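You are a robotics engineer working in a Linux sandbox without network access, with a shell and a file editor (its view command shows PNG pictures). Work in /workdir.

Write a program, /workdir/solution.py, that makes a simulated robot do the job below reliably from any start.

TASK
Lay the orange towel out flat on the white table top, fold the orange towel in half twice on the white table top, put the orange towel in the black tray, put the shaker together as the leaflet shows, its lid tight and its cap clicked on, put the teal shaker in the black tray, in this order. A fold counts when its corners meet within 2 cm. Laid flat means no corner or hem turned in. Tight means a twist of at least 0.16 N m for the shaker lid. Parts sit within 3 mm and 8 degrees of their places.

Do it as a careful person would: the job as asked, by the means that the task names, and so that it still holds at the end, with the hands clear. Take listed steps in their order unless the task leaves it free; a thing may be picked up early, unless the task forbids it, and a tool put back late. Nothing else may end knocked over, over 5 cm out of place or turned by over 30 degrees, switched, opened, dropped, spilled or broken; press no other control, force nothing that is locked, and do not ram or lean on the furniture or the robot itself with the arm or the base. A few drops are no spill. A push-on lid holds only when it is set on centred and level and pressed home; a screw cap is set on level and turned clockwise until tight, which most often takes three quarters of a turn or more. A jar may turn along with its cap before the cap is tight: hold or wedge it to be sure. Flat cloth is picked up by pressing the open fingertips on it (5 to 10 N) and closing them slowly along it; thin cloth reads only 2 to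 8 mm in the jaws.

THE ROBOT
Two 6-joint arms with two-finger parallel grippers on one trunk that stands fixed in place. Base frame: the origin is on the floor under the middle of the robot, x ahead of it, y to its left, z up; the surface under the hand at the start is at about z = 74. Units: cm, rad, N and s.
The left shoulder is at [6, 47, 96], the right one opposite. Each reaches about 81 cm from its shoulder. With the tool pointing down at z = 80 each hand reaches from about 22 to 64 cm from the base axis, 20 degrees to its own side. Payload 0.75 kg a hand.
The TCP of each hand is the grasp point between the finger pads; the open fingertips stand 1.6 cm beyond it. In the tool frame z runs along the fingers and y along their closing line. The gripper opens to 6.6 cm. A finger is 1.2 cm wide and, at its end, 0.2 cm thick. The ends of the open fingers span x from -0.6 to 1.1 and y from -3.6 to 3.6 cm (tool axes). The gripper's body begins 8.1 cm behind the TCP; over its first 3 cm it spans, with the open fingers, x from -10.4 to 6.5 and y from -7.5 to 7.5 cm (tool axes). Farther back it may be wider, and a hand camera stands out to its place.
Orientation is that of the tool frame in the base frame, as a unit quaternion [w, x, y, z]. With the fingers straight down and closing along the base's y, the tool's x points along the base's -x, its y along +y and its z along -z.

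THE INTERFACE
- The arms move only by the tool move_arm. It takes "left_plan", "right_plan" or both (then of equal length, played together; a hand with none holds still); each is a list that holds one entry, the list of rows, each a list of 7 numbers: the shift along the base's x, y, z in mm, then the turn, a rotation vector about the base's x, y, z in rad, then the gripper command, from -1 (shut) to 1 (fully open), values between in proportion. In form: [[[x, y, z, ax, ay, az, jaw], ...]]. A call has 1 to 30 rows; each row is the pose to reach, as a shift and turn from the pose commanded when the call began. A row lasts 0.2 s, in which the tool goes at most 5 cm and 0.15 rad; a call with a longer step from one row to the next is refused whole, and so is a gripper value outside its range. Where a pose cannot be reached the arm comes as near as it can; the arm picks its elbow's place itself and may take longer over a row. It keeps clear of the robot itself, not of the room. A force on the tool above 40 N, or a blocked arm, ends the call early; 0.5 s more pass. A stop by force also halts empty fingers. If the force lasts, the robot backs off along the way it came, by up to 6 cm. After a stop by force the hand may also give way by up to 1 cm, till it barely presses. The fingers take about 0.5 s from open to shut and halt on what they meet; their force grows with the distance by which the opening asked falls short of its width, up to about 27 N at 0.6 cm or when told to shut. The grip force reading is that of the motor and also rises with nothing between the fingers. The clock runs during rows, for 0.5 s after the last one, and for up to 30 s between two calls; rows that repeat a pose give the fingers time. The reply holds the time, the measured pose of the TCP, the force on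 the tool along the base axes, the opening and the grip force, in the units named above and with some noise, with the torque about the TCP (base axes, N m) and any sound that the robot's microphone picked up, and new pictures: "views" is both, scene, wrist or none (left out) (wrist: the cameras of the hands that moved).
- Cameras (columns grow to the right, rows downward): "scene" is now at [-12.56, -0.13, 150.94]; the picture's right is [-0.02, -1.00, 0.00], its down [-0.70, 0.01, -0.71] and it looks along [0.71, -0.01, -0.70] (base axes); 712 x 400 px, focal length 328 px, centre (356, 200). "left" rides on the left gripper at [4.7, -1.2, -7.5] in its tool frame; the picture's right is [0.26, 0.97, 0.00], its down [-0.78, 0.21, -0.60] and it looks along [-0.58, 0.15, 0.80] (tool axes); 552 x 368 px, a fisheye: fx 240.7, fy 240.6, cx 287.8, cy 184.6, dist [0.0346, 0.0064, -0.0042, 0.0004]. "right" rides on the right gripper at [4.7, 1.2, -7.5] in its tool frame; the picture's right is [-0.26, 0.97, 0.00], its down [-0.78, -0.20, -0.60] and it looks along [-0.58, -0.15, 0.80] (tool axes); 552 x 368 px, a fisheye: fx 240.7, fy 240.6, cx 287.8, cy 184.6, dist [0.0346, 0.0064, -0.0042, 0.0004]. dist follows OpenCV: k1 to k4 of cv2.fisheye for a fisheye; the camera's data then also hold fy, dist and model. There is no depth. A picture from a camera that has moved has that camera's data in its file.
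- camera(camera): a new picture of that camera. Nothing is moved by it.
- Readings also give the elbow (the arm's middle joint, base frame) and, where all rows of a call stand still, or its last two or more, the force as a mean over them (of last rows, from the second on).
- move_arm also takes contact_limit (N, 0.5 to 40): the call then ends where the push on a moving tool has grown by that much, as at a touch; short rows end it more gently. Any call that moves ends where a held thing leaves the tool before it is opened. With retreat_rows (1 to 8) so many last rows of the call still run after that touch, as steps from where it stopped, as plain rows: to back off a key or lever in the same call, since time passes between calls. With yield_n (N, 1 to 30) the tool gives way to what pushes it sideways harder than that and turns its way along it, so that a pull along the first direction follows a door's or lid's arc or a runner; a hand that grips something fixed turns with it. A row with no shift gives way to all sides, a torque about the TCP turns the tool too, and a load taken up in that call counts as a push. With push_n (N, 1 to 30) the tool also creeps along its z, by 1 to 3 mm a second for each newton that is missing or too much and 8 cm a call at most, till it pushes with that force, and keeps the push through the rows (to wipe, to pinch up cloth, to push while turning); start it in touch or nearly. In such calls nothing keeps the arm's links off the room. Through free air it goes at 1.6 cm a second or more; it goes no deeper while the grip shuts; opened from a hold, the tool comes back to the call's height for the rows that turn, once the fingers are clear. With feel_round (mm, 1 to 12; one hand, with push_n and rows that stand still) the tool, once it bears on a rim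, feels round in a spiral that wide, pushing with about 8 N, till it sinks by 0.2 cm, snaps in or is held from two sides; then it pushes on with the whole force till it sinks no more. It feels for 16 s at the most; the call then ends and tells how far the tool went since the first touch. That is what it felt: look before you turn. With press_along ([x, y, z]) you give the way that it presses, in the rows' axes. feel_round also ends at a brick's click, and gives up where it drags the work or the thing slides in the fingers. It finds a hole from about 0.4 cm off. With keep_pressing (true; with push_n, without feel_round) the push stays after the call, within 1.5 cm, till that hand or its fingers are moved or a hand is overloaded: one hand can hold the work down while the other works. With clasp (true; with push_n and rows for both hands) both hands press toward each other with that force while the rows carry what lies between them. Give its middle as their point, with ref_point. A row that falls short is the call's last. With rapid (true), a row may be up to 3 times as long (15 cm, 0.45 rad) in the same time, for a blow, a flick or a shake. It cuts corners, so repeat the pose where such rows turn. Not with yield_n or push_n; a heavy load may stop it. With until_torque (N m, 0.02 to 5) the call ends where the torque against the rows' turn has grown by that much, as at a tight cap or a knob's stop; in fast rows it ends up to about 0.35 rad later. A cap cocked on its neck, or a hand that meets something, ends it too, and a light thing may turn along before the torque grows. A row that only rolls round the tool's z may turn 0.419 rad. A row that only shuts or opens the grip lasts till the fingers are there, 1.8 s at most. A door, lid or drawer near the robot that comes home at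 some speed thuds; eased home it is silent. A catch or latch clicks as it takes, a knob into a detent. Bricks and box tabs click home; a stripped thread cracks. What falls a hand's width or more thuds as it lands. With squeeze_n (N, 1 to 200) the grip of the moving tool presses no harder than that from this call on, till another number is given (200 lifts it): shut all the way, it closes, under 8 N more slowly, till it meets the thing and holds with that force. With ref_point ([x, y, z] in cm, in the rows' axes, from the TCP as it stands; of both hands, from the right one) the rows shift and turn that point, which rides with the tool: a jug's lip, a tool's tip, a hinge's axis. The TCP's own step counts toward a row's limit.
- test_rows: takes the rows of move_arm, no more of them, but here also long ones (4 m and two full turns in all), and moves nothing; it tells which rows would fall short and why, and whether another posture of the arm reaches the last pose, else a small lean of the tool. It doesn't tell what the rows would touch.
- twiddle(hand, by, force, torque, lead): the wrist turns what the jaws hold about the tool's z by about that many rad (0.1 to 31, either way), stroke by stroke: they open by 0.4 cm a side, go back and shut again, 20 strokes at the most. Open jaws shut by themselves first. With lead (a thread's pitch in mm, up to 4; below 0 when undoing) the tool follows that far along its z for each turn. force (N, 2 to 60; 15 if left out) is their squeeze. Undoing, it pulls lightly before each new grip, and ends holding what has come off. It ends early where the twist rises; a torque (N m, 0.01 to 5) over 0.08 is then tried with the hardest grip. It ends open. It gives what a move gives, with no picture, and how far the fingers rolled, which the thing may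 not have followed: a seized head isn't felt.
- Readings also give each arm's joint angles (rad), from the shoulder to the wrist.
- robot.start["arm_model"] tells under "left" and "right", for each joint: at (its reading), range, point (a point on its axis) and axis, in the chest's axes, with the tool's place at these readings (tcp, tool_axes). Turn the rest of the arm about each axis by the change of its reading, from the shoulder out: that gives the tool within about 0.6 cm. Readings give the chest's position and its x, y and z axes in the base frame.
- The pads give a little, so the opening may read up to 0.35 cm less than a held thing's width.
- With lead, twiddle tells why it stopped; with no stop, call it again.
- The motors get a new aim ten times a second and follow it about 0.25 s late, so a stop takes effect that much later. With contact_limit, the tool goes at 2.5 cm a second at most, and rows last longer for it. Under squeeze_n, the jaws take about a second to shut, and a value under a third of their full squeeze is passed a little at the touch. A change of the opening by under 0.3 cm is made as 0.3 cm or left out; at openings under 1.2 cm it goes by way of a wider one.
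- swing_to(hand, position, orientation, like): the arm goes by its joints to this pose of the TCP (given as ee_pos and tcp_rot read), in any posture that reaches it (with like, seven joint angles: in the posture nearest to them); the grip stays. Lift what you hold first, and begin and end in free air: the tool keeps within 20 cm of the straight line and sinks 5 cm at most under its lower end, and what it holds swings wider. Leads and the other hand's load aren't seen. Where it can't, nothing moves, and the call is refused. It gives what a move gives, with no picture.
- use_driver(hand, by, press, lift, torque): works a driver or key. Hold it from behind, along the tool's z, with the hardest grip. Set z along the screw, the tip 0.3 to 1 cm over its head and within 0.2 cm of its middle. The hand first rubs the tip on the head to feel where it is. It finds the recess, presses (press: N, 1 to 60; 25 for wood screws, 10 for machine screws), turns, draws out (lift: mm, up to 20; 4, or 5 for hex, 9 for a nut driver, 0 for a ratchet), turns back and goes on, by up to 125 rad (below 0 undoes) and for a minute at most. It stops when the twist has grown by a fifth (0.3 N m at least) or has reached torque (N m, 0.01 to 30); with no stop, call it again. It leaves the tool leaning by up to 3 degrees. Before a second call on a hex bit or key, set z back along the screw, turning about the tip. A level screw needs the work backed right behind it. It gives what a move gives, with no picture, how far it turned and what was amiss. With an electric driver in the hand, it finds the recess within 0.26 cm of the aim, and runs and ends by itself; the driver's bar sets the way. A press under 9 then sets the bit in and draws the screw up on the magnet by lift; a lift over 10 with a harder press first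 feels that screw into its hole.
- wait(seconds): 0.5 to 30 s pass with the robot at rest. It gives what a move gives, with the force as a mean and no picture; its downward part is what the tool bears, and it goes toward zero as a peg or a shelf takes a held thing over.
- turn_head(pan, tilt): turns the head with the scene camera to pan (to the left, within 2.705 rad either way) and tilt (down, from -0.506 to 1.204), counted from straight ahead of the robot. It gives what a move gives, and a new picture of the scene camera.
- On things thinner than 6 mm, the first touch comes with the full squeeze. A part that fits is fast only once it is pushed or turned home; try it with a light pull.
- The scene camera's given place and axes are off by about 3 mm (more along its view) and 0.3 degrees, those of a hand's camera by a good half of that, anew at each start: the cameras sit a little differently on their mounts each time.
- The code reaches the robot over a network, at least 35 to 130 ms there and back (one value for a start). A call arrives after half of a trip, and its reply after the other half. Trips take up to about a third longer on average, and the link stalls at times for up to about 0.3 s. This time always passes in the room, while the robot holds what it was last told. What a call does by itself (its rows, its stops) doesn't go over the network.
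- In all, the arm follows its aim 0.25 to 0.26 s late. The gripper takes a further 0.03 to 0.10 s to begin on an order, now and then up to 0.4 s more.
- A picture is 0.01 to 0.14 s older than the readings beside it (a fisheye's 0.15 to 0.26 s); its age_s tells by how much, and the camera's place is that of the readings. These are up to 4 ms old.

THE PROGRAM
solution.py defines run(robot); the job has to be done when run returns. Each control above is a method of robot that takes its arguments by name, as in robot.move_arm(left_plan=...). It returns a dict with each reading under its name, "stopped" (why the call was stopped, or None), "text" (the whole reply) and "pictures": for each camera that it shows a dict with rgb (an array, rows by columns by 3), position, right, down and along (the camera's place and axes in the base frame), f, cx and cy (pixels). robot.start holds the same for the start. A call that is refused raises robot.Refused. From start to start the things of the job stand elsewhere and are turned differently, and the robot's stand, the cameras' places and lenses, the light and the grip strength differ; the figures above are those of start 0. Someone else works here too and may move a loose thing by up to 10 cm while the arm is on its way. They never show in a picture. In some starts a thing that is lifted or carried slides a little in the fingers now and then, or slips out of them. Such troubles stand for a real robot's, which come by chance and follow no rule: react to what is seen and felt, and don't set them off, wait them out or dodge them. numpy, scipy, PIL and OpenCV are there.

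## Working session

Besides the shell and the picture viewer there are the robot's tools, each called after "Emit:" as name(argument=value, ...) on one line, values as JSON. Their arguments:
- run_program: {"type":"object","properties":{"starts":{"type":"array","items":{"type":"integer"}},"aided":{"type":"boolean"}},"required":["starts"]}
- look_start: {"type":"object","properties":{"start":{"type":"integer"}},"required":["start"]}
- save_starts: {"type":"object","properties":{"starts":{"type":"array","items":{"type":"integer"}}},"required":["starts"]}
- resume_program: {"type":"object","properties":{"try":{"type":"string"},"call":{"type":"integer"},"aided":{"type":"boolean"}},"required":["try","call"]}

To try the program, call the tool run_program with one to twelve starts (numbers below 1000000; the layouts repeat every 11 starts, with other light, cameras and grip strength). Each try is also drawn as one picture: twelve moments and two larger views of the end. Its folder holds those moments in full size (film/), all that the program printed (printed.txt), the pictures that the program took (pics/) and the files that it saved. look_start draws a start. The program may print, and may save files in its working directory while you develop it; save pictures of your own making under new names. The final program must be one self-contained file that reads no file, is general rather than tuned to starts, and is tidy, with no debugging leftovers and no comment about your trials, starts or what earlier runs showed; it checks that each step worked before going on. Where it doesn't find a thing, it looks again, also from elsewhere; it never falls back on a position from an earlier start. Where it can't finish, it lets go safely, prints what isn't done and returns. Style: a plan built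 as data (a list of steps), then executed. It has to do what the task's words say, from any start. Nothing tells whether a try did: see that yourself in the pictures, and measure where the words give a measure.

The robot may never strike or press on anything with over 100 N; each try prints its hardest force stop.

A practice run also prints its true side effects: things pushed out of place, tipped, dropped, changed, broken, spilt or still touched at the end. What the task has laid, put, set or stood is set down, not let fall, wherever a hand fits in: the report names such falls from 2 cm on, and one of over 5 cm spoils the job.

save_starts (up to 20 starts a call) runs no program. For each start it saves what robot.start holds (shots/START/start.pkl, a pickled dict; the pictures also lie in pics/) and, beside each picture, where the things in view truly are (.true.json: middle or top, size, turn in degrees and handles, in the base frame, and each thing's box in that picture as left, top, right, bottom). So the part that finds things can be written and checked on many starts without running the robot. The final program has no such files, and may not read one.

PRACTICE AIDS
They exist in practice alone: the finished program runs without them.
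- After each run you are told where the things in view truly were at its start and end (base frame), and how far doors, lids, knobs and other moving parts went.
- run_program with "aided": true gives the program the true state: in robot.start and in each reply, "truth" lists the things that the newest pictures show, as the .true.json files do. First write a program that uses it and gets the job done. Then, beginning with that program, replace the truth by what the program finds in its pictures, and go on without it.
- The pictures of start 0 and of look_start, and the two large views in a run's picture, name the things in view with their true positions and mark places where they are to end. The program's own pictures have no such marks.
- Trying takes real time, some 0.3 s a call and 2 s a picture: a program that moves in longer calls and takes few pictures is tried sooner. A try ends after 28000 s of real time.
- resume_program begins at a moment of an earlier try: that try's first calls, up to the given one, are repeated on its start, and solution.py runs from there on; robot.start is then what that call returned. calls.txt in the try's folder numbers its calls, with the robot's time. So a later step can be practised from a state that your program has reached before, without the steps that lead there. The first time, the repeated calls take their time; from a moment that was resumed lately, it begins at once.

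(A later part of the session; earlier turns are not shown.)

```bash
cd /workdir && cat src/a_core.py src/b_rig.py
```

```text
"""Spread, fold and stow a towel, then build a shaker and stow it, with two arms.

Units are cm, N and degrees (joints: rad) in the robot's base frame. The job is the
list PLAN at the end of this file; run() executes it step by step.
"""
import itertools

import cv2
import numpy as np
from scipy import ndimage
from scipy.optimize import least_squares
from scipy.spatial.transform import Rotation

UP = np.array([0.0, 0.0, 1.0])
FINGERS_DOWN = np.diag([-1.0, 1.0, -1.0])
TIP = 1.6                 # the fingertips stand this far beyond the TCP
PAD = 0.25                # the middle of the pads lies this far along the tool's x
TIPS = np.array([PAD, 0.0, TIP])
FULL_OPENING = 6.6


class Trouble(Exception):
    """A step cannot be finished."""


# ---------------------------------------------------------------- geometry

def unit(v):
    v = np.asarray(v, float)
    return v / np.maximum(np.linalg.norm(v, axis=-1, keepdims=True), 1e-12)


def norm(v):
    return float(np.linalg.norm(v))


def expm(rotvec):
    return cv2.Rodrigues(np.asarray(rotvec, float))[0]


def logm(R):
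    return Rotation.from_matrix(R).as_rotvec()


def turn(axis, degrees):
    return expm(unit(axis) * np.radians(degrees))


def heading(degrees):
    return np.array([np.cos(np.radians(degrees)), np.sin(np.radians(degrees)), 0.0])


def bearing(v):
    return float(np.degrees(np.arctan2(v[1], v[0])))


def wrap(degrees, period=360.0):
    return (degrees + period / 2) % period - period / 2


def at(point, z):
    return np.array([point[0], point[1], z], float)


def tool(yaw=0.0, lean=0.0, toward=None):
    """Fingers down, hand camera looking along `yaw`, fingertips leant toward a bearing."""
    side = heading((yaw if toward is None else toward) - 90)
    return turn(side, lean) @ turn(UP, yaw) @ FINGERS_DOWN


# ---------------------------------------------------------------- cameras

class View:
    """A picture together with the pose and the lens of its camera."""

    def __init__(self, picture, position=None, axes=None, hand=None):
        self.picture, self.hand, self.labels = picture, hand, None
        self.rgb = np.ascontiguousarray(picture["rgb"], np.uint8)
        self.p = np.array(picture["position"], float) if position is None else position
        self.R = camera_axes(picture) if axes is None else axes
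        self.focal = np.array([picture["f"], picture.get("fy", picture["f"])], float)
        self.centre = np.array([picture["cx"], picture["cy"]], float) - 0.5
        self.fisheye = picture.get("model") == "fisheye"
        self.dist = np.array(picture["dist"], float) if self.fisheye else None

    def _bend(self, angle):
        return angle * np.polyval(np.r_[self.dist[::-1], 1.0], angle ** 2)

    def project(self, points):
        q = (np.asarray(points, float) - self.p) @ self.R
        if not self.fisheye:
            return q[..., :2] / np.maximum(q[..., 2:], 1e-6) * self.focal + self.centre
        r = np.maximum(np.hypot(q[..., 0], q[..., 1]), 1e-9)
        scale = self._bend(np.minimum(np.arctan2(r, q[..., 2]), 1.7)) / r
        return q[..., :2] * scale[..., None] * self.focal + self.centre

    def own_rays(self, pixels):
        xy = (np.asarray(pixels, float) - self.centre) / self.focal
        if not self.fisheye:
            return unit(np.concatenate([xy, np.ones_like(xy[..., :1])], -1))
        r = np.maximum(np.linalg.norm(xy, axis=-1, keepdims=True), 1e-9)
        angles = np.linspace(0, 1.6, 400)
        angle = np.interp(r, self._bend(angles), angles)
        return np.concatenate([xy / r * np.sin(angle), np.cos(angle)], -1)

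    def rays(self, pixels):
        return self.own_rays(pixels) @ self.R.T

    def on_level(self, pixels, z):
        """Where the rays through these pixels meet the level plane at height z."""
        d = self.rays(pixels)
        return self.p + d * ((z - self.p[2]) / np.minimum(d[..., 2:], -1e-3))

    def sample(self, image, pixels):
        grid = np.asarray(pixels, np.float32).reshape(-1, pixels.shape[-2], 2)
        out = cv2.remap(image, grid, None, cv2.INTER_LINEAR, borderMode=cv2.BORDER_CONSTANT)
        return out.reshape(pixels.shape[:-1] + image.shape[2:])


def camera_axes(picture):
    axes = np.array([picture["right"], picture["down"], picture["along"]], float).T
    return Rotation.from_matrix(axes).as_matrix()


# ---------------------------------------------------------------- arms

class Kinematics:
    """The arm as its motors read it."""

    def __init__(self, model, chest):
        self.used = [i for i, a in enumerate(model["axis"]) if norm(a) > 0.5]
        self.zero = np.array(model["at"])[self.used]
        self.points = np.array(model["point"])[self.used] + chest
        self.axes = unit(np.array(model["axis"])[self.used])
        self.tcp = np.array(model["tcp"]) + chest
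        self.R = Rotation.from_matrix(np.array(model["tool_axes"]).T).as_matrix()
        self.low, self.high = (np.array(model["range"])[self.used] + [0.02, -0.02]).T
        self.low[2] = 0.48        # the elbow stays short of stretched
        self.shoulder = self.points[1]

    def forward(self, q):
        R, t, axes, points = np.eye(3), np.zeros(3), [], []
        for axis, point, angle in zip(self.axes, self.points, q - self.zero):
            axes.append(R @ axis)
            points.append(R @ point + t)
            Q = expm(axis * angle)
            t, R = t + R @ (point - Q @ point), R @ Q
        p, axes = R @ self.tcp + t, np.array(axes)
        return p, R @ self.R, np.vstack([np.cross(axes, p - np.array(points)).T, axes.T])

    def inverse(self, p, R, q, offsets):
        """Joint angles near q that give this pose, or None."""
        for _ in range(50):
            p1, R1, J = self.forward(q + offsets)
            miss = np.r_[p - p1, 20 * logm(R @ R1.T)]
            if norm(miss) < 0.005:
                return q
            J[3:] *= 20
            step = J.T @ np.linalg.solve(J @ J.T + 0.5 * np.eye(6), miss)
            q = np.clip(q + step * min(1, 0.3 / max(abs(step).max(), 1e-9)), self.low, self.high)
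        return q if norm(miss) < 0.1 else None

    def levers(self, q):
        """How far the hand's weight hangs out from each joint, in m."""
        _, R, J = self.forward(q)
        return (J[:3] + np.cross(J[3:].T, -12 * R[:, 2] - 2 * R[:, 0]).T)[2] / 100


class Arm:
    """One arm: its readings, its calibration and the friction in its joints."""

    BAND = np.array([4.0, 12.0, 8.5, 2.0, 2.4, 4.5]) * 1e-3    # dead band of each joint
    SAG = np.array([0.0, 42.0, 35.0, 0.0, 0.0, 0.0]) * 1e-3    # droop per metre of lever
    WEIGHT = 18.0                                              # the load that this droop stands for

    def __init__(self, side, start):
        self.side = side
        self.sign = 1.0 if side == "left" else -1.0
        self.kin = Kinematics(start["arm_model"][side], np.array(start["chest position"]))
        self.offsets, self.shift = np.zeros(6), np.zeros(3)
        self.read(start)
        self.aim = self.q + self.sag(self.q)
        self.jaw = 1.0
        picture = start["pictures"][side]
        p, R = self.pose()
        self.camera_p, self.camera_R = R.T @ (picture["position"] - p), R.T @ camera_axes(picture)

    def read(self, reply):
        self.q = np.array(reply[self.side + "_joint angles"])[self.kin.used]
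        self.opening = reply[self.side + "_opening"]

    def sag(self, q):
        return self.SAG * self.kin.levers(q)

    def pose(self, q=None):
        p, R, _ = self.kin.forward((self.q if q is None else q) + self.offsets)
        return p + self.shift, R

    @property
    def p(self):
        return self.pose()[0]

    @property
    def R(self):
        return self.pose()[1]

    def solve(self, p, R, q=None):
        if q is None:
            away = p - self.kin.shoulder
            q = np.array([-self.sign * np.arctan2(away[1], away[0]), 0.3, 1.3, 0.0, 1.3, 0.0])
            R0 = self.kin.forward(q)[1]
            q[5] = self.kin.forward(q)[2][3:, 5] @ logm(R @ R0.T)
        return self.kin.inverse(p - self.shift, R, q, self.offsets)

    def outward(self, p):
        return bearing(p[:2] - self.kin.shoulder[:2])

    def reaches(self, p, R, spare=1.0):
        """Whether the arm gets there with this much to spare, and without a straight wrist."""
        p = np.asarray(p, float)
        q = self.solve(p + spare * unit(p - self.kin.shoulder), R)
        return q is not None and abs(q[4]) > 0.22

    def touching(self, point, yaw=None):
        """The most upright pose that has the fingertips at this point."""
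        outward = self.outward(point)
        for lean in range(0, 91, 3):
            R = tool(outward if yaw is None else yaw, lean, outward)
            if self.reaches(point - R @ TIPS, R):
                return point - R @ TIPS, R
        raise Trouble(f"the {self.side} hand cannot reach {np.round(point)}")

    @property
    def tips(self):
        return self.p + self.R @ TIPS

    @property
    def holding(self):
        return self.jaw < -0.9 and self.opening > 0.1

    def bearing_down(self, force):
        """The joint command that makes the tool press straight down from where it is."""
        return self.q + self.sag(self.q) - self.SAG * self.kin.forward(self.q)[2][2] / 100 * force / self.WEIGHT

    def view(self, picture, q=None):
        p, R = self.pose(q)
        opening = self.opening if q is None else FULL_OPENING
        return View(picture, p + R @ self.camera_p, R @ self.camera_R, (p, R, opening))

    def route(self, poses):
        """From here through these poses: in straight lines, or by the joints where the arm cannot follow those."""
        route, q = [self.pose()], self.q
        for p, R in poses:
            p, end = np.asarray(p, float), q
            for pose in glide([route[-1], (p, R)], 12):
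                end = None if end is None else self.solve(*pose, end)
            if end is None:
                end = self.solve(p, R)
                if end is None:
                    raise Trouble(f"the {self.side} hand cannot reach {np.round(p)}")
                route += [self.pose(q + share * (end - q)) for share in np.arange(1, 10) / 10]
            route.append((p, R))
            q = end
        return route

    def aims(self, path):
        """Joint commands that make the tool follow the path in spite of droop and friction."""
        q, rest = self.q, self.q
        slack = np.clip((self.aim - q - self.sag(q)) / self.BAND, -1, 1)
        aims = []
        for p, R, _ in path:
            q = self.solve(p, R, q)
            if q is None:
                raise Trouble(f"the {self.side} hand cannot reach {np.round(p)}")
            moves = abs(q - rest) > 0.0008
            slack, rest = np.where(moves, np.sign(q - rest), slack), np.where(moves, q, rest)
            aims.append(rest + self.sag(rest) + self.BAND * slack)
        return aims

    def rows(self, aims, jaws):
        p0, R0, _ = self.kin.forward(self.aim)
        poses = [self.kin.forward(aim) for aim in aims]
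        return [[float(v) for v in np.r_[10 * (p - p0), logm(R @ R0.T), jaw]]
                for (p, R, _), jaw in zip(poses, jaws)]

    def loosen(self):
        """In free air the command lies within the dead band of the reading."""
        rest = self.q + self.sag(self.q)
        self.aim = rest + np.clip(self.aim - rest, -self.BAND, self.BAND)


def jaw_for(opening):
    return float(np.clip(2 * opening / FULL_OPENING - 1, -1, 1))


def rows_needed(poses, speed):
    length = sum(norm(b[0] - a[0]) for a, b in zip(poses, poses[1:]))
    angle = sum(norm(logm(b[1] @ a[1].T)) for a, b in zip(poses, poses[1:]))
    return int(np.ceil(1.25 * max(length / (0.2 * speed), angle / 0.1, 0.7)))


def glide(poses, count):
    """`count` poses along the polyline through these, easing in and out."""
    spans = [max(norm(b[0] - a[0]), 25 * norm(logm(b[1] @ a[1].T)), 1e-6)
             for a, b in zip(poses, poses[1:])]
    marks = np.r_[0, np.cumsum(spans)] / sum(spans)
    t = (np.arange(count) + 0.5) / count
    pace = np.minimum(1, np.minimum(t, 1 - t) / 0.18 + 0.05)
    out = []
    for s in np.cumsum(pace) / pace.sum():
        k = min(np.searchsorted(marks, s) - 1, len(spans) - 1)
        u = (s - marks[k]) / (marks[k + 1] - marks[k])
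        (p0, R0), (p1, R1) = poses[k], poses[k + 1]
        out.append((p0 + u * (p1 - p0), expm(u * logm(R1 @ R0.T)) @ R0))
    return out


class Rig:
    """The robot, moved in calibrated coordinates."""

    def __init__(self, robot):
        self.robot = robot
        self.left, self.right = Arm("left", robot.start), Arm("right", robot.start)
        self.arms = (self.left, self.right)
        self.scene_shift, self.scene_turn = np.zeros(3), np.eye(3)
        self.reply = robot.start
        self.heard = ""

    def other(self, arm):
        return self.right if arm is self.left else self.left

    def call(self, name, **arguments):
        try:
            self.reply = getattr(self.robot, name)(**arguments)
        except self.robot.Refused as refusal:
            raise Trouble(f"{name} was refused: {refusal}")
        for arm in self.arms:
            arm.read(self.reply)
        self.heard += str(self.reply.get("heard") or "")
        return self.reply

    def send(self, commands, free=True, **options):
        """Play joint commands, {arm: (aims, jaws)}; tell whether all rows ran."""
        count = max(len(aims) for aims, _ in commands.values())
        for first in range(0, count, 30):
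            steps = range(first, min(first + 30, count))
            parts = {arm: ([aims[min(k, len(aims) - 1)] for k in steps],
                           [jaws[min(k, len(jaws) - 1)] for k in steps])
                     for arm, (aims, jaws) in commands.items()}
            plans = {arm.side + "_plan": [arm.rows(*part)] for arm, part in parts.items()}
            stopped = self.call("move_arm", **plans, **options)["stopped"]
            for arm, (aims, jaws) in parts.items():
                arm.aim = arm.q + arm.sag(arm.q) if stopped else aims[-1]
                arm.jaw = jaws[-1]
            if stopped:
                return False
        for arm in commands:
            if free:
                arm.loosen()
        return True

    def follow(self, routes, speed=12.0, opening=None, hold=1, free=True, **options):
        """Move the hands together, each through its list of (position, axes)."""
        routes = {arm: arm.route(poses) for arm, poses in routes.items()}
        count = max(rows_needed(poses, speed) for poses in routes.values())
        for _ in range(4):
            commands = {}
            for arm, poses in routes.items():
                jaw = arm.jaw if opening is None else jaw_for(opening)
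                path = [(p, R, jaw) for p, R in glide(poses, count)]
                path += path[-1:] * hold
                commands[arm] = (arm.aims(path), [jaw] * len(path))
            if all(self.steps_fit(arm, aims) for arm, (aims, _) in commands.items()):
                break
            count = int(count * 1.4) + 1
        return self.send(commands, free, **options)

    @staticmethod
    def steps_fit(arm, aims):
        poses = [arm.kin.forward(aim) for aim in [arm.aim] + aims]
        return all(norm(b[0] - a[0]) < 4.8 and norm(logm(b[1] @ a[1].T)) < 0.145
                   for a, b in zip(poses, poses[1:]))

    def move(self, arm, p=None, R=None, **options):
        pose = (arm.p if p is None else p, arm.R if R is None else R)
        return self.follow({arm: [pose]}, **options)

    def settle(self, arm, p, R, within=0.08, **options):
        """Move there and correct until the readings agree."""
        for _ in range(4):
            if not self.move(arm, p, R, **options):
                return False
            if norm(arm.p - p) < within and norm(logm(arm.R @ R.T)) < 0.012:
                break
        return True

    def swing(self, arm, p, R):
        """Go there by the joints, which may take the wrist through its straight position."""
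        q = arm.solve(p, R)
        if q is None:
            raise Trouble(f"the {arm.side} hand cannot reach {np.round(p)}")
        aim, like = q + arm.sag(q), np.zeros(7)
        like[arm.kin.used] = aim
        p, R, _ = arm.kin.forward(aim)
        self.call("swing_to", hand=arm.side, position=p.tolist(), like=like.tolist(),
                  orientation=np.roll(Rotation.from_matrix(R).as_quat(), 1).tolist())
        arm.aim = aim
        arm.loosen()

    def steer(self, arm, aim, rows, **options):
        """Change the joint command evenly, over so many rows."""
        aims = list(np.linspace(arm.aim, aim, rows + 1)[1:]) + [aim]
        return self.send({arm: (aims, [arm.jaw] * len(aims))}, free=False, **options)

    def grip(self, arms, opening, rows=1, **options):
        """Change only the opening, over so many rows."""
        commands = {}
        for arm in arms:
            jaws = np.linspace(arm.jaw, jaw_for(opening), rows + 1)[1:]
            commands[arm] = ([arm.aim] * (rows + 2), list(jaws))
        return self.send(commands, free=False, **options)

    def picture(self, camera):
        return self.robot.camera(camera=camera)["pictures"][camera]

    def look(self, arm):
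        return arm.view(self.picture(arm.side))

    def scene(self, picture=None):
        picture = picture or self.picture("scene")
        return View(picture, picture["position"] + self.scene_shift,
                    self.scene_turn @ camera_axes(picture))


# ---------------------------------------------------------------- calibration

TABLE = 74.0              # the calibrated frame is tied to the table top by touch


def features(view):
    grey = cv2.cvtColor(view.rgb, cv2.COLOR_RGB2GRAY)
    dark = (grey < 0.3 * np.percentile(grey, 90)).astype(np.uint8)
    robot_body = cv2.morphologyEx(dark, cv2.MORPH_OPEN, np.ones((21 if view.fisheye else 13,) * 2))
    sift = cv2.SIFT_create(contrastThreshold=0.015)
    points, codes = sift.detectAndCompute(grey, 1 - cv2.dilate(robot_body, np.ones((9, 9))))
    if len(points) < 2:
        return np.zeros((0, 3)), np.zeros((0, 128))
    pixels = np.array([point.pt for point in points]) - 0.25
    return view.own_rays(pixels), np.sqrt(codes / codes.sum(1, keepdims=True))


def match_views(views):
    """Pairs of rays, in camera axes, that two pictures have to the same spot."""
    found = [features(view) for view in views]
    pairs = []
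    for i, j in itertools.combinations(range(len(views)), 2):
        (rays_i, codes_i), (rays_j, codes_j) = found[i], found[j]
        if min(len(rays_i), len(rays_j)) < 2:
            continue
        a, b = rays_i @ views[i].R.T, rays_j @ views[j].R.T
        spots = views[i].p + a * (TABLE + 3 - views[i].p[2]) / np.minimum(a[:, 2:], -0.05)
        near = unit(spots - views[j].p) @ b.T > np.cos(np.radians(22))
        likeness = np.where(near, codes_i @ codes_j.T, 0)
        best = likeness.argmax(1)
        second, first = np.sqrt(np.maximum(2 - 2 * np.sort(likeness, 1)[:, -2:], 0)).T
        mutual = likeness.argmax(0)[best] == np.arange(len(a))
        for k in np.nonzero(mutual & (first < 0.75 * second) & (first < 0.49))[0]:
            pairs.append((i, j, rays_i[k], rays_j[best[k]]))
    return [np.array(column) for column in zip(*pairs)]


def fingertips(arm, pictures):
    """The sharp corners of the open fingers: (place in the tool frame, pixel)."""
    light = np.max([p["rgb"].mean(2) / np.percentile(p["rgb"], 90) for p in pictures], 0).astype(np.float32)
    view = View(pictures[0], arm.camera_p, arm.camera_R)
    steps = np.arange(-13, 13, 0.2)
    for side in (-1, 1):
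        corner = np.array([0.83, side * 3.35, TIP])
        guess = view.project(corner)
        way = unit(guess - view.project(corner + [-0.6, side * 0.15, -0.8]))
        grid = guess + np.stack(np.meshgrid(steps, steps), -1)
        patch = view.sample(light, grid)
        dark = grid[patch < np.percentile(patch, [3, 80]).mean()]
        yield corner, dark[dark @ way > (dark @ way).max() - 0.5].mean(0)


class Calibration:
    """Joint offsets and camera mounts, from what the cameras see in common and from touches."""

    HAND = np.r_[np.radians([1.5, 1, 1, 3, 3, 3]), [0.3] * 3, np.radians([0.2] * 3), [0.12] * 3]
    SPREAD = np.r_[HAND, HAND, np.radians([0.3] * 3), [0.3] * 3]

    def __init__(self, rig, shots, scene_picture):
        self.rig, self.shots, self.scene_picture = rig, shots, scene_picture
        self.mounts = [(arm.camera_p, arm.camera_R) for arm in rig.arms]
        self.touches = []
        self.tips = []
        for arm in rig.arms:
            own = [picture for owner, _, picture in shots if owner is arm]
            self.tips += [(arm, own[0], corner, pixel) for corner, pixel in fingertips(arm, own)]
        self.x = np.zeros(len(self.SPREAD))
        self.pairs = match_views(self.views())
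        if not self.pairs:
            raise Trouble("the cameras see nothing in common")

    def views(self):
        return [arm.view(picture, q) for arm, q, picture in self.shots] + [self.rig.scene(self.scene_picture)]

    def adopt(self, x):
        x = x * self.SPREAD
        for arm, (p, R), own in zip(self.rig.arms, self.mounts, x[:30].reshape(2, 15)):
            arm.offsets, arm.shift = own[:6], own[6:9]
            arm.camera_R, arm.camera_p = expm(own[9:12]) @ R, p + own[12:]
        self.rig.scene_turn, self.rig.scene_shift = expm(x[30:33]), x[33:]

    def misses(self, x):
        """By how many pixels each pair of rays fails to meet."""
        self.adopt(x)
        views = self.views()
        places, axes = np.array([v.p for v in views]), np.array([v.R for v in views])
        i, j, a, b = self.pairs
        a, b = np.einsum("nij,nj->ni", axes[i], a), np.einsum("nij,nj->ni", axes[j], b)
        base = unit(places[j] - places[i])
        na, nb = np.cross(base, a), np.cross(base, b)
        return 240 * (na * b).sum(1) / np.sqrt((na ** 2).sum(1) + (nb ** 2).sum(1) + 1e-9)

    def fit(self, scales):
        def residuals(x):
            seen = self.misses(x) * weights
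            felt = [(lowest_tip(*arm.pose(q), 0.0) - TABLE) / 0.03 for arm, q in self.touches]
            tips = [View(picture, arm.camera_p, arm.camera_R).project(corner) - pixel
                    for arm, picture, corner, pixel in self.tips]
            return np.r_[seen, felt, np.ravel(tips) / 0.6, x]

        for scale in scales:
            weights = 1 / (1 + (self.misses(self.x) / scale) ** 2) / max(scale, 1.5)
            self.x = least_squares(residuals, self.x, max_nfev=3).x
        good = abs(self.misses(self.x)) < 1.2
        owners = np.array([arm.side for arm, _, _ in self.shots] + ["scene"])
        return {side: int((good & ((owners[self.pairs[0]] == side) | (owners[self.pairs[1]] == side))).sum())
                for side in ("left", "right", "scene")}


def lowest_tip(p, R, opening):
    """The height of the lowest corner of the fingertips."""
    return p[2] + TIP * R[2, 2] + min(0.83 * R[2, 0], -0.3 * R[2, 0]) - (opening / 2 + 0.2) * abs(R[2, 1])
```

```bash
cd /workdir && cat src/c_see.py src/d_bench.py
```

```text
# ---------------------------------------------------------------- seeing

WHITE, GREY, WIRE, BLACK, YELLOW, ORANGE, TEAL, HIDDEN = range(8)


def disc(radius):
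    return cv2.getStructuringElement(cv2.MORPH_ELLIPSE, (2 * int(round(radius)) + 1,) * 2)


def colours(view):
    """A label for each pixel, judged against the white of the table."""
    rgb = cv2.GaussianBlur(view.rgb.astype(np.float32), (0, 0), 0.6)
    light = rgb.mean(2)
    plain = np.ptp(rgb, axis=2) <= 0.3 * rgb.max(2)
    bright = plain & (light >= 0.75 * np.percentile(light[plain], 98))
    r, g, b = np.moveaxis(rgb / np.median(rgb[bright], axis=0), 2, 0)
    top, low = np.maximum(np.maximum(r, g), b), np.minimum(np.minimum(r, g), b)
    labels = np.where((low > 0.62) & (top - low < 0.2 * top), WHITE, GREY).astype(np.uint8)
    thin = cv2.morphologyEx(low, cv2.MORPH_BLACKHAT, disc(7)) > 0.13
    wire = cv2.morphologyEx((thin & (top - low < 0.12)).astype(np.uint8), cv2.MORPH_CLOSE, disc(3))
    labels[wire > 0] = WIRE
    dark = (top < 0.5) & (top - low < 0.11)
    labels[cv2.morphologyEx(dark.astype(np.uint8), cv2.MORPH_OPEN, disc(3)) > 0] = BLACK
    warm = (r - b > 0.33 * r) & (r - b > 0.1) & (r > 0.9 * g)
    labels[warm] = np.where(g - b > 0.64 * (r - b), YELLOW, ORANGE)[warm]
    labels[(g - r > 0.32 * g) & (g - r > 0.045) & (abs(b - g) < 0.2 * g)] = TEAL
    if view.fisheye:
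        rows, columns = np.indices(labels.shape)
        labels[np.hypot(columns - view.centre[0], rows - view.centre[1]) > 1.08 * view.focal[0]] = HIDDEN
    return labels


def paint(image, outlines, value=1):
    """Fill the solid that runs through these projected cross-sections."""
    fixed = np.round(np.clip(outlines, -3000, 3000) * 16).astype(np.int32)
    for a, b in zip(fixed, fixed[1:]):
        cv2.fillConvexPoly(image, cv2.convexHull(np.vstack([a, b])), value, cv2.LINE_8, 4)
    return image


def finger_sections(opening):
    """Cross-sections that enclose each finger, in the tool frame."""
    shape = ((1.75, 0.7, 0.5), (0.0, 1.1, 1.3), (-2.0, 1.6, 2.6), (-4.0, 2.2, 5.0), (-6.0, 2.6, 6.0))
    return [np.array([[(PAD + x, side * (opening / 2 + y), z) for x in (-half, 0, half) for y in (-0.2, depth)]
                      for z, half, depth in shape]) for side in (-1, 1)]


def labelled(view):
    """The colour labels of a view, with the hand's own fingers marked as hiding things."""
    if view.labels is None:
        view.labels = colours(view)
        if view.hand is not None:
            p, R, opening = view.hand
            for sections in finger_sections(opening):
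                paint(view.labels, view.project(p + sections @ R.T), HIDDEN)
    return view.labels


class Part:
    """A part of the shaker: a solid of revolution, given by (radius, height) from its foot."""

    CIRCLE = np.array([heading(a) for a in range(0, 360, 9)])

    def __init__(self, name, colour, profile, width, tips, hole=0.0):
        self.name, self.colour, self.hole = name, colour, hole
        self.width, self.tips = width, tips       # where it is gripped: how wide, and how far up
        self.profile = np.array(profile, float)
        self.radius, self.height = self.profile.max(0)
        self.extent = self.radius + (2.4 if hole else 0.0)      # the ring has an eye on its side

    def outlines(self, view, foot, axes, profile):
        circles = profile[:, :1, None] * self.CIRCLE + profile[:, 1:, None] * UP
        return view.project(foot + circles @ axes.T)

    def mask(self, view, foot, axes, corner, size, zoom, grow=0.0):
        def in_crop(profile):
            return (self.outlines(view, foot, axes, profile) - corner + 0.5) * zoom - 0.5

        middle = np.array([0.0, self.height / 2])
        profile = self.profile + grow * np.sign(self.profile - middle) * [1, 0.7]
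        image = paint(np.zeros((size[1] * zoom, size[0] * zoom), np.uint8), in_crop(profile))
        if self.hole and not grow:
            ends = in_crop(np.array([(self.hole, 0.0), (self.hole, self.height)]))
            image[paint(0 * image, ends[[0, 0]]) & paint(0 * image, ends[[1, 1]]) > 0] = 0
        return image

    def evidence(self, view):
        """+1 where the part's colour is seen, -1 where it surely is not, 0 where it may be hidden."""
        vote = np.zeros(8, np.float32)
        vote[[WHITE, ORANGE] if self.colour == TEAL else [WHITE, GREY, WIRE, ORANGE]] = -1
        vote[self.colour] = 1
        return vote[labelled(view)]

    def crop(self, view, foot, axes, margin):
        outline = self.outlines(view, foot, axes, self.profile).reshape(-1, 2)
        pad = 2 + margin * view.focal[0] / norm(foot + self.height * axes[:, 2] - view.p)
        corner = np.clip(outline.min(0) - pad, 0, view.rgb.shape[1::-1]).astype(int)
        size = np.clip(outline.max(0) + pad, 0, view.rgb.shape[1::-1]).astype(int) - corner
        if size.min() < 3:
            return None
        return corner, size, self.evidence(view)[corner[1]:corner[1] + size[1], corner[0]:corner[0] + size[0]]

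    def fit(self, view, foot, axes=np.eye(3), free=np.eye(6)[:2], reach=1.0, fine=0.02):
        """Shift and tilt the part along the `free` twists until its outline covers its colour."""
        crop = self.crop(view, foot, axes, reach + 0.3)
        if crop is None:
            return foot, axes
        corner, size, evidence = crop
        zoom = int(np.clip(260 // size.max(), 2, 6))
        evidence = cv2.resize(evidence, None, fx=zoom, fy=zoom)

        def pose(x):
            twist = x @ free
            return foot + twist[:3], expm(twist[3:]) @ axes

        def cover(x):
            return cv2.sumElems(evidence * self.mask(view, *pose(x), corner, size, zoom))[0]

        x, step = np.zeros(len(free)), reach / 2
        best = cover(x)
        ways = [s * w for w in np.eye(len(free)) for s in (1, -1)]
        while step > fine:
            trials = [x + step * way for way in ways if abs(x + step * way).max() <= reach]
            covers = [cover(trial) for trial in trials]
            if max(covers) > best:
                x, best = trials[int(np.argmax(covers))], max(covers)
            else:
                step /= 2
        return pose(x)

    def match(self, view, foot, axes=np.eye(3)):
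        """How well the part explains the picture there (1 at best), and how much of it is in sight."""
        crop = self.crop(view, foot, axes, 1.2)
        if crop is None:
            return 0.0, 0.0
        corner, size, evidence = crop
        evidence = cv2.resize(evidence, None, fx=2, fy=2, interpolation=cv2.INTER_NEAREST)
        inside = self.mask(view, foot, axes, corner, size, 2) > 0
        around = (self.mask(view, foot, axes, corner, size, 2, grow=0.9) > 0) & ~inside
        hits, misses = (evidence[inside] > 0).sum(), (evidence[inside] < 0).sum()
        whole = cv2.contourArea(cv2.convexHull(
            self.outlines(view, foot, axes, self.profile).reshape(-1, 2).astype(np.float32)))
        shown = cv2.contourArea(cv2.convexHull(np.argwhere(inside))) / 4 / whole if inside.any() else 0.0
        return (hits / max(hits + misses + (evidence[around] > 0).sum(), 1),
                min(shown, 1.0) * (hits + misses) / max(inside.sum(), 1))

    def likely(self, views, grid, allowed):
        """A few places on the table where the views show a patch of the part's colour and size."""
        radius, level = self.profile[np.argmax(self.profile[:, 0] + 0.1 * self.profile[:, 1])]
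        level = min(level, self.height - 0.4)
        span = np.arange(-int((radius + 2) / grid.step), int((radius + 2) / grid.step) + 1) * grid.step
        r = np.hypot(span[:, None], span)
        inside = (r < radius + 0.05) & (r > self.hole - 0.15)
        around = (r < self.hole - 0.9) | (r > radius + 0.9) & (r < radius + 2)
        kernel = inside / inside.sum() - 0.8 * around / around.sum()
        score = sum(cv2.filter2D(grid.seen(view, np.maximum(self.evidence(view), 0), TABLE + level), -1, kernel)
                    for view in views) * allowed
        peaks = np.argwhere((score == ndimage.maximum_filter(score, int(3 / grid.step))) & (score > 0.12))
        return [grid.points[i, j] for i, j in sorted(peaks, key=lambda k: -score[tuple(k)])[:4]]

    def find(self, views, grid, allowed=True):
        """Where the part stands on the table, or None."""
        found = []
        for foot in self.likely(views, grid, allowed):
            def clearness(view):
                match, sight = self.match(view, foot)
                return match * sight ** 2 / norm(view.p - foot)

            best = max(views, key=clearness)
            foot = self.fit(best, foot, reach=2.0 if self.height > 5 else 1.0)[0]
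            matches, sights = np.array([self.match(view, foot) for view in views]).T
            weights = sights ** 2 / np.array([norm(view.p - foot) for view in views])
            if sights.max() > 0.55:
                found.append((matches @ weights / weights.sum(), foot))
        score, foot = max(found, key=lambda f: f[0], default=(0.0, None))
        self.score = score
        return foot if score > 0.44 else None


class Grid:
    """Cells on the table top, rows along x and columns along y."""

    def __init__(self, xs, ys, step):
        self.step = step
        self.points = np.stack(np.meshgrid(np.arange(*xs, step), np.arange(*ys, step), TABLE, indexing="ij"),
                               -1)[:, :, 0]

    @classmethod
    def around(cls, point, reach, step=0.2):
        return cls((point[0] - reach, point[0] + reach), (point[1] - reach, point[1] + reach), step)

    def seen(self, view, image, z=TABLE):
        return view.sample(image.astype(np.float32), view.project(self.points + (z - TABLE) * UP))

    def place(self, cells):
        """The table points of (column, row) pairs, as OpenCV lists them."""
        cells = np.asarray(cells, float)
        return self.points[0, 0] + self.step * np.stack([cells[..., 1], cells[..., 0], 0 * cells[..., 0]], -1)

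    def value(self, image, points):
        cells = np.round((np.asarray(points)[..., :2] - self.points[0, 0, :2]) / self.step).astype(int)
        cells = np.clip(cells, 0, np.array(image.shape) - 1)
        return image[cells[..., 0], cells[..., 1]]


def largest(mask):
    count, parts, stats, _ = cv2.connectedComponentsWithStats(mask.astype(np.uint8), connectivity=4)
    return parts == 1 + np.argmax(stats[1:, cv2.CC_STAT_AREA]) if count > 1 else mask > 1


BOTTLE = Part("bottle", TEAL, [(2.6, 0), (2.85, 0.4), (2.85, 6), (2.85, 12.6), (2.52, 12.7), (2.52, 15)],
              width=5.04, tips=13.1)
BALL = Part("ball", WIRE, [(0.8, 0), (1.6, 0.8), (1.9, 1.8), (1.6, 2.8), (0.8, 3.6)], width=3.7, tips=1.1)
RING = Part("ring", YELLOW, [(2.95, 0), (2.95, 0.8)], width=5.9, tips=0.12, hole=2.68)
STRAINER = Part("strainer", YELLOW, [(2.1, 0), (2.1, 0.8), (2.55, 0.8), (2.55, 1.0), (0.55, 1.0), (0.55, 2.2)],
                width=1.1, tips=1.1)
LID = Part("lid", BLACK, [(2.96, 0), (2.92, 2.0), (2.5, 2.8), (1.8, 3.35), (1.05, 3.65), (1.05, 4.7)],
           width=2.1, tips=3.75)
CAP = Part("cap", YELLOW, [(1.42, 0), (1.42, 1.6)], width=2.85, tips=0.45)
PARTS = (BOTTLE, BALL, RING, STRAINER, LID, CAP)


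# ---------------------------------------------------------------- the bench

# (position, camera bearing, lean, bearing of the lean) from which the hands look the table over
OUTLOOKS = {
    "left": [((33, 30, 102), 0, 0, 0), ((42, 45, 98), -60, 10, -60), ((30, 38, 104), -20, 22, 0),
             ((50, 45, 100), -85, 12, -130), ((48, 24, 99), 20, 18, -40), ((30, 20, 98), 15, 15, 100),
             ((38, 14, 99), 55, 12, -45), ((42, 12, 100), -20, 30, -45)],
    "right": [((33, -28, 102), 20, 8, 20), ((45, -35, 98), 60, 20, 80), ((30, -35, 100), -40, 10, -10),
              ((48, -22, 97), 30, 20, 30), ((52, -15, 98), 85, 20, 40), ((40, -5, 98), 45, 30, 55),
              ((30, -8, 96), 20, 15, 100), ((38, -10, 95), 70, 10, 20)]}
TOWEL = (44.6, 29.4)
HIGH = 97.0               # at this height a hand passes over everything on the table
BODY = np.array([(x, y, z) for x in (-10.4, -6, -2, 2, 6.5) for y in (-7.5, -3.7, 0, 3.7, 7.5)
                 for z in (-8.1, -12.0, -17.0)])


def hand_points(p, R, opening):
    fingers = [(PAD + x * half, side * (opening / 2 + y * depth), z)
               for z, half, depth in ((TIP, 0.6, 0.3), (0.0, 0.8, 0.9), (-2.0, 1.2, 1.9), (-5.0, 2.0, 3.6))
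               for side in (-1, 1) for x in (-1, 1) for y in (0, 1)]
    return p + np.vstack([fingers, BODY]) @ R.T


class Bench:
    """What is known about the things on the table, and moves that keep clear of them."""

    def __init__(self, rig):
        self.rig = rig
        self.grid = Grid((15, 70), (-70, 50), 0.25)
        self.places = {}          # part: its foot, while it stands free on the table
        self.inset = None         # for each cell, how far it lies inside the white top
        self.tray = None          # middle, bearing of the long axis, length, width

    # -- looking

    def park(self, *arms):
        routes = {}
        for arm in arms or [arm for arm in self.rig.arms if not arm.holding]:
            home = np.array([25.0, 55.0 * arm.sign, 104.0])
            if norm(arm.p - home) > 2:
                self.rise(arm)
                if arm.q[4] < 0:
                    self.rig.swing(arm, home, tool())
                routes[arm] = [(home, tool())]
        if routes:
            self.rig.follow(routes, speed=20)

    def tour(self, arm, outlooks):
        shots = []
        for p, *orientation in outlooks:
            self.rig.move(arm, p, tool(*orientation), speed=18, hold=2)
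            shots.append((arm, arm.q, self.rig.picture(arm.side)))
        self.park(arm)
        return shots

    def look_around(self):
        self.park()
        shots = self.tour(self.rig.left, [OUTLOOKS["left"][k] for k in (0, 4, 7, 5)])
        return [arm.view(picture, q) for arm, q, picture in shots] + [self.rig.scene()]

    def map_table(self, scene):
        labels = labelled(scene)
        white = largest(cv2.morphologyEx((self.grid.seen(scene, labels == WHITE) > 0.5).astype(np.uint8),
                                         cv2.MORPH_OPEN, disc(6)))
        top = cv2.fillConvexPoly(np.zeros(white.shape, np.uint8), cv2.convexHull(cv2.findNonZero(
            white.astype(np.uint8))), 1)
        top = cv2.erode(top, disc(3))         # the camera also sees the top's edges
        self.inset = ndimage.distance_transform_edt(top) * self.grid.step
        self.find_tray(scene)

    def find_tray(self, scene):
        grid = Grid((self.grid.points[..., 0][self.inset > 0].min() + 1, 90), (-75, 50), 0.25)
        light = scene.rgb.max(2)
        white = np.percentile(self.grid.seen(scene, light)[self.inset > 0], 70)
        dark = (light < 0.5 * white) & (np.ptp(scene.rgb, axis=2) < 0.2 * white)
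        dark = ndimage.binary_fill_holes(grid.seen(scene, dark, TABLE + 2.0) > 0.5)
        cells = largest(cv2.morphologyEx(dark.astype(np.uint8), cv2.MORPH_OPEN, disc(12)))
        if cells.sum() * grid.step ** 2 < 400:
            raise Trouble("the tray is not to be seen")
        a, b, c, _ = grid.place(cv2.boxPoints(cv2.minAreaRect(cv2.findNonZero(cells.astype(np.uint8)))))
        length, width = sorted([b - a, c - b], key=norm, reverse=True)
        self.tray = ((a + c) / 2, wrap(bearing(length), 180), norm(length), norm(width))

    def find_parts(self, views, parts):
        """Note where these parts stand; tell whether all were found."""
        allowed = (self.inset > 0.5) & (self.off_tray(self.grid.points) > -1)
        for part in parts:
            self.places.pop(part, None)
            foot = part.find(views, self.grid, allowed)
            if foot is not None:
                self.places[part] = foot
        return all(part in self.places for part in parts)

    # -- free room

    def inset_at(self, points):
        return self.grid.value(self.inset, points)

    def off_tray(self, points):
        middle, along, length, width = self.tray
        own = abs((points - middle) @ turn(UP, along))
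        return np.maximum(own[..., 0] - length / 2, own[..., 1] - width / 2)

    def zone(self):
        """The near right corner of the stretch of table on which the towel is laid out."""
        points = self.grid.points
        near = points[..., 0][self.inset > 0].min() + 4.0
        tray = points[(self.off_tray(points) < 0) & (points[..., 0] < near + TOWEL[1] + 2)]
        return np.array([near, max(tray[:, 1].max() + 3.0, -0.5 * TOWEL[0] - 3), TABLE])

    def off_zone(self, points):
        low = self.zone()
        return np.maximum(low - points, points - low - [TOWEL[1], TOWEL[0], 0.0])[..., :2].max(-1)

    def room(self, points, but=None):
        """How far each point is from the nearest part."""
        room = np.full(points.shape[:-1], 99.0)
        for part, foot in self.places.items():
            if part is not but:
                beside = np.linalg.norm((points - foot)[..., :2], axis=-1) - part.extent
                room = np.minimum(room, np.maximum(beside, points[..., 2] - foot[2] - part.height))
        return room

    def hand_room(self, p, R, opening, but=None):
        return self.room(hand_points(p, R, opening), but).min()

    # -- moving

    def rise(self, arm, height=HIGH, **options):
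        """Straight up, leaning or drawing in as far as the arm's reach asks."""
        if arm.p[2] > height - 1:
            return True
        inward = -heading(arm.outward(arm.p))
        for back in range(0, 30, 2):
            p = at(arm.p, height) + back * inward
            if arm.solve(p, arm.R, arm.q) is not None:
                break
        first = at(arm.p, min(arm.p[2] + 4, height))
        route = [(first, arm.R)] if arm.solve(first, arm.R, arm.q) is not None else []
        return self.rig.follow({arm: route + [(p, arm.R)]}, **options)

    def go(self, arm, p, R, opening=None):
        """Take the empty hand to a pose, over the top if the direct way is not clear."""
        poses = glide([arm.pose(), (p, R)], 20)
        if (min(self.hand_room(*pose, FULL_OPENING) for pose in poses) > 1.5
                and min(arm.p[2], p[2]) > TABLE + 7):
            return self.rig.move(arm, p, R, speed=16, opening=opening)
        self.rise(arm, speed=16)
        inward = -heading(arm.outward(p))
        above = next((q for q in (at(p, max(p[2], HIGH)) + back * inward for back in range(0, 30, 2))
                      if arm.reaches(q, R, 0.3)), p)
        return self.rig.follow({arm: [(above, R), (p, R)]}, speed=16, opening=opening)


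def calibrate(job):
    rig, bench = job.rig, job.bench
    rig.follow({arm: [((25, 55 * arm.sign, 104), tool())] for arm in rig.arms}, speed=18, opening=FULL_OPENING)
    scene = rig.call("turn_head", pan=0.0, tilt=0.8)["pictures"]["scene"]
    shots = [shot for arm in rig.arms for shot in bench.tour(arm, OUTLOOKS[arm.side])]
    calibration = Calibration(rig, shots, scene)
    calibration.fit((12, 6, 3, 1.5, 0.8, 0.8))
    views = calibration.views()
    bench.map_table(views[-1])
    bench.find_parts(views, PARTS)
    bare = bench.grid.seen(views[-1], labelled(views[-1]) == WHITE) > 0.5
    spots = bench.grid.points[ndimage.distance_transform_edt(bare & (bench.inset > 0)) * bench.grid.step > 4.5]
    for arm, wanted in ((rig.left, (33, 2)), (rig.right, (45, -18)), (rig.right, (32, -8))):
        for spot in sorted(spots[::7], key=lambda s: norm(s[:2] - wanted)):
            R = tool(arm.outward(spot))
            if bench.hand_room(at(spot, TABLE + 2), R, FULL_OPENING) > 2.5 and arm.reaches(spot, R):
                bench.go(arm, at(spot, TABLE + 5), R, opening=0)
                for z in TABLE + np.arange(2.8, -0.5, -0.7):
                    rig.move(arm, at(spot, z), R, speed=3, free=False)
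                    if arm.p[2] > z + 0.45:
                        calibration.touches.append((arm, arm.q))
                        break
                rig.move(arm, at(spot, TABLE + 8), R, opening=FULL_OPENING)
                break
        if arm is rig.left:
            bench.park(arm)
    bench.park()
    agreeing = calibration.fit((0.8, 0.8))
    if min(agreeing.values()) < 20:
        raise Trouble("the cameras do not agree")
    views = calibration.views()
    bench.map_table(views[-1])
    bench.find_parts(views, PARTS)
```

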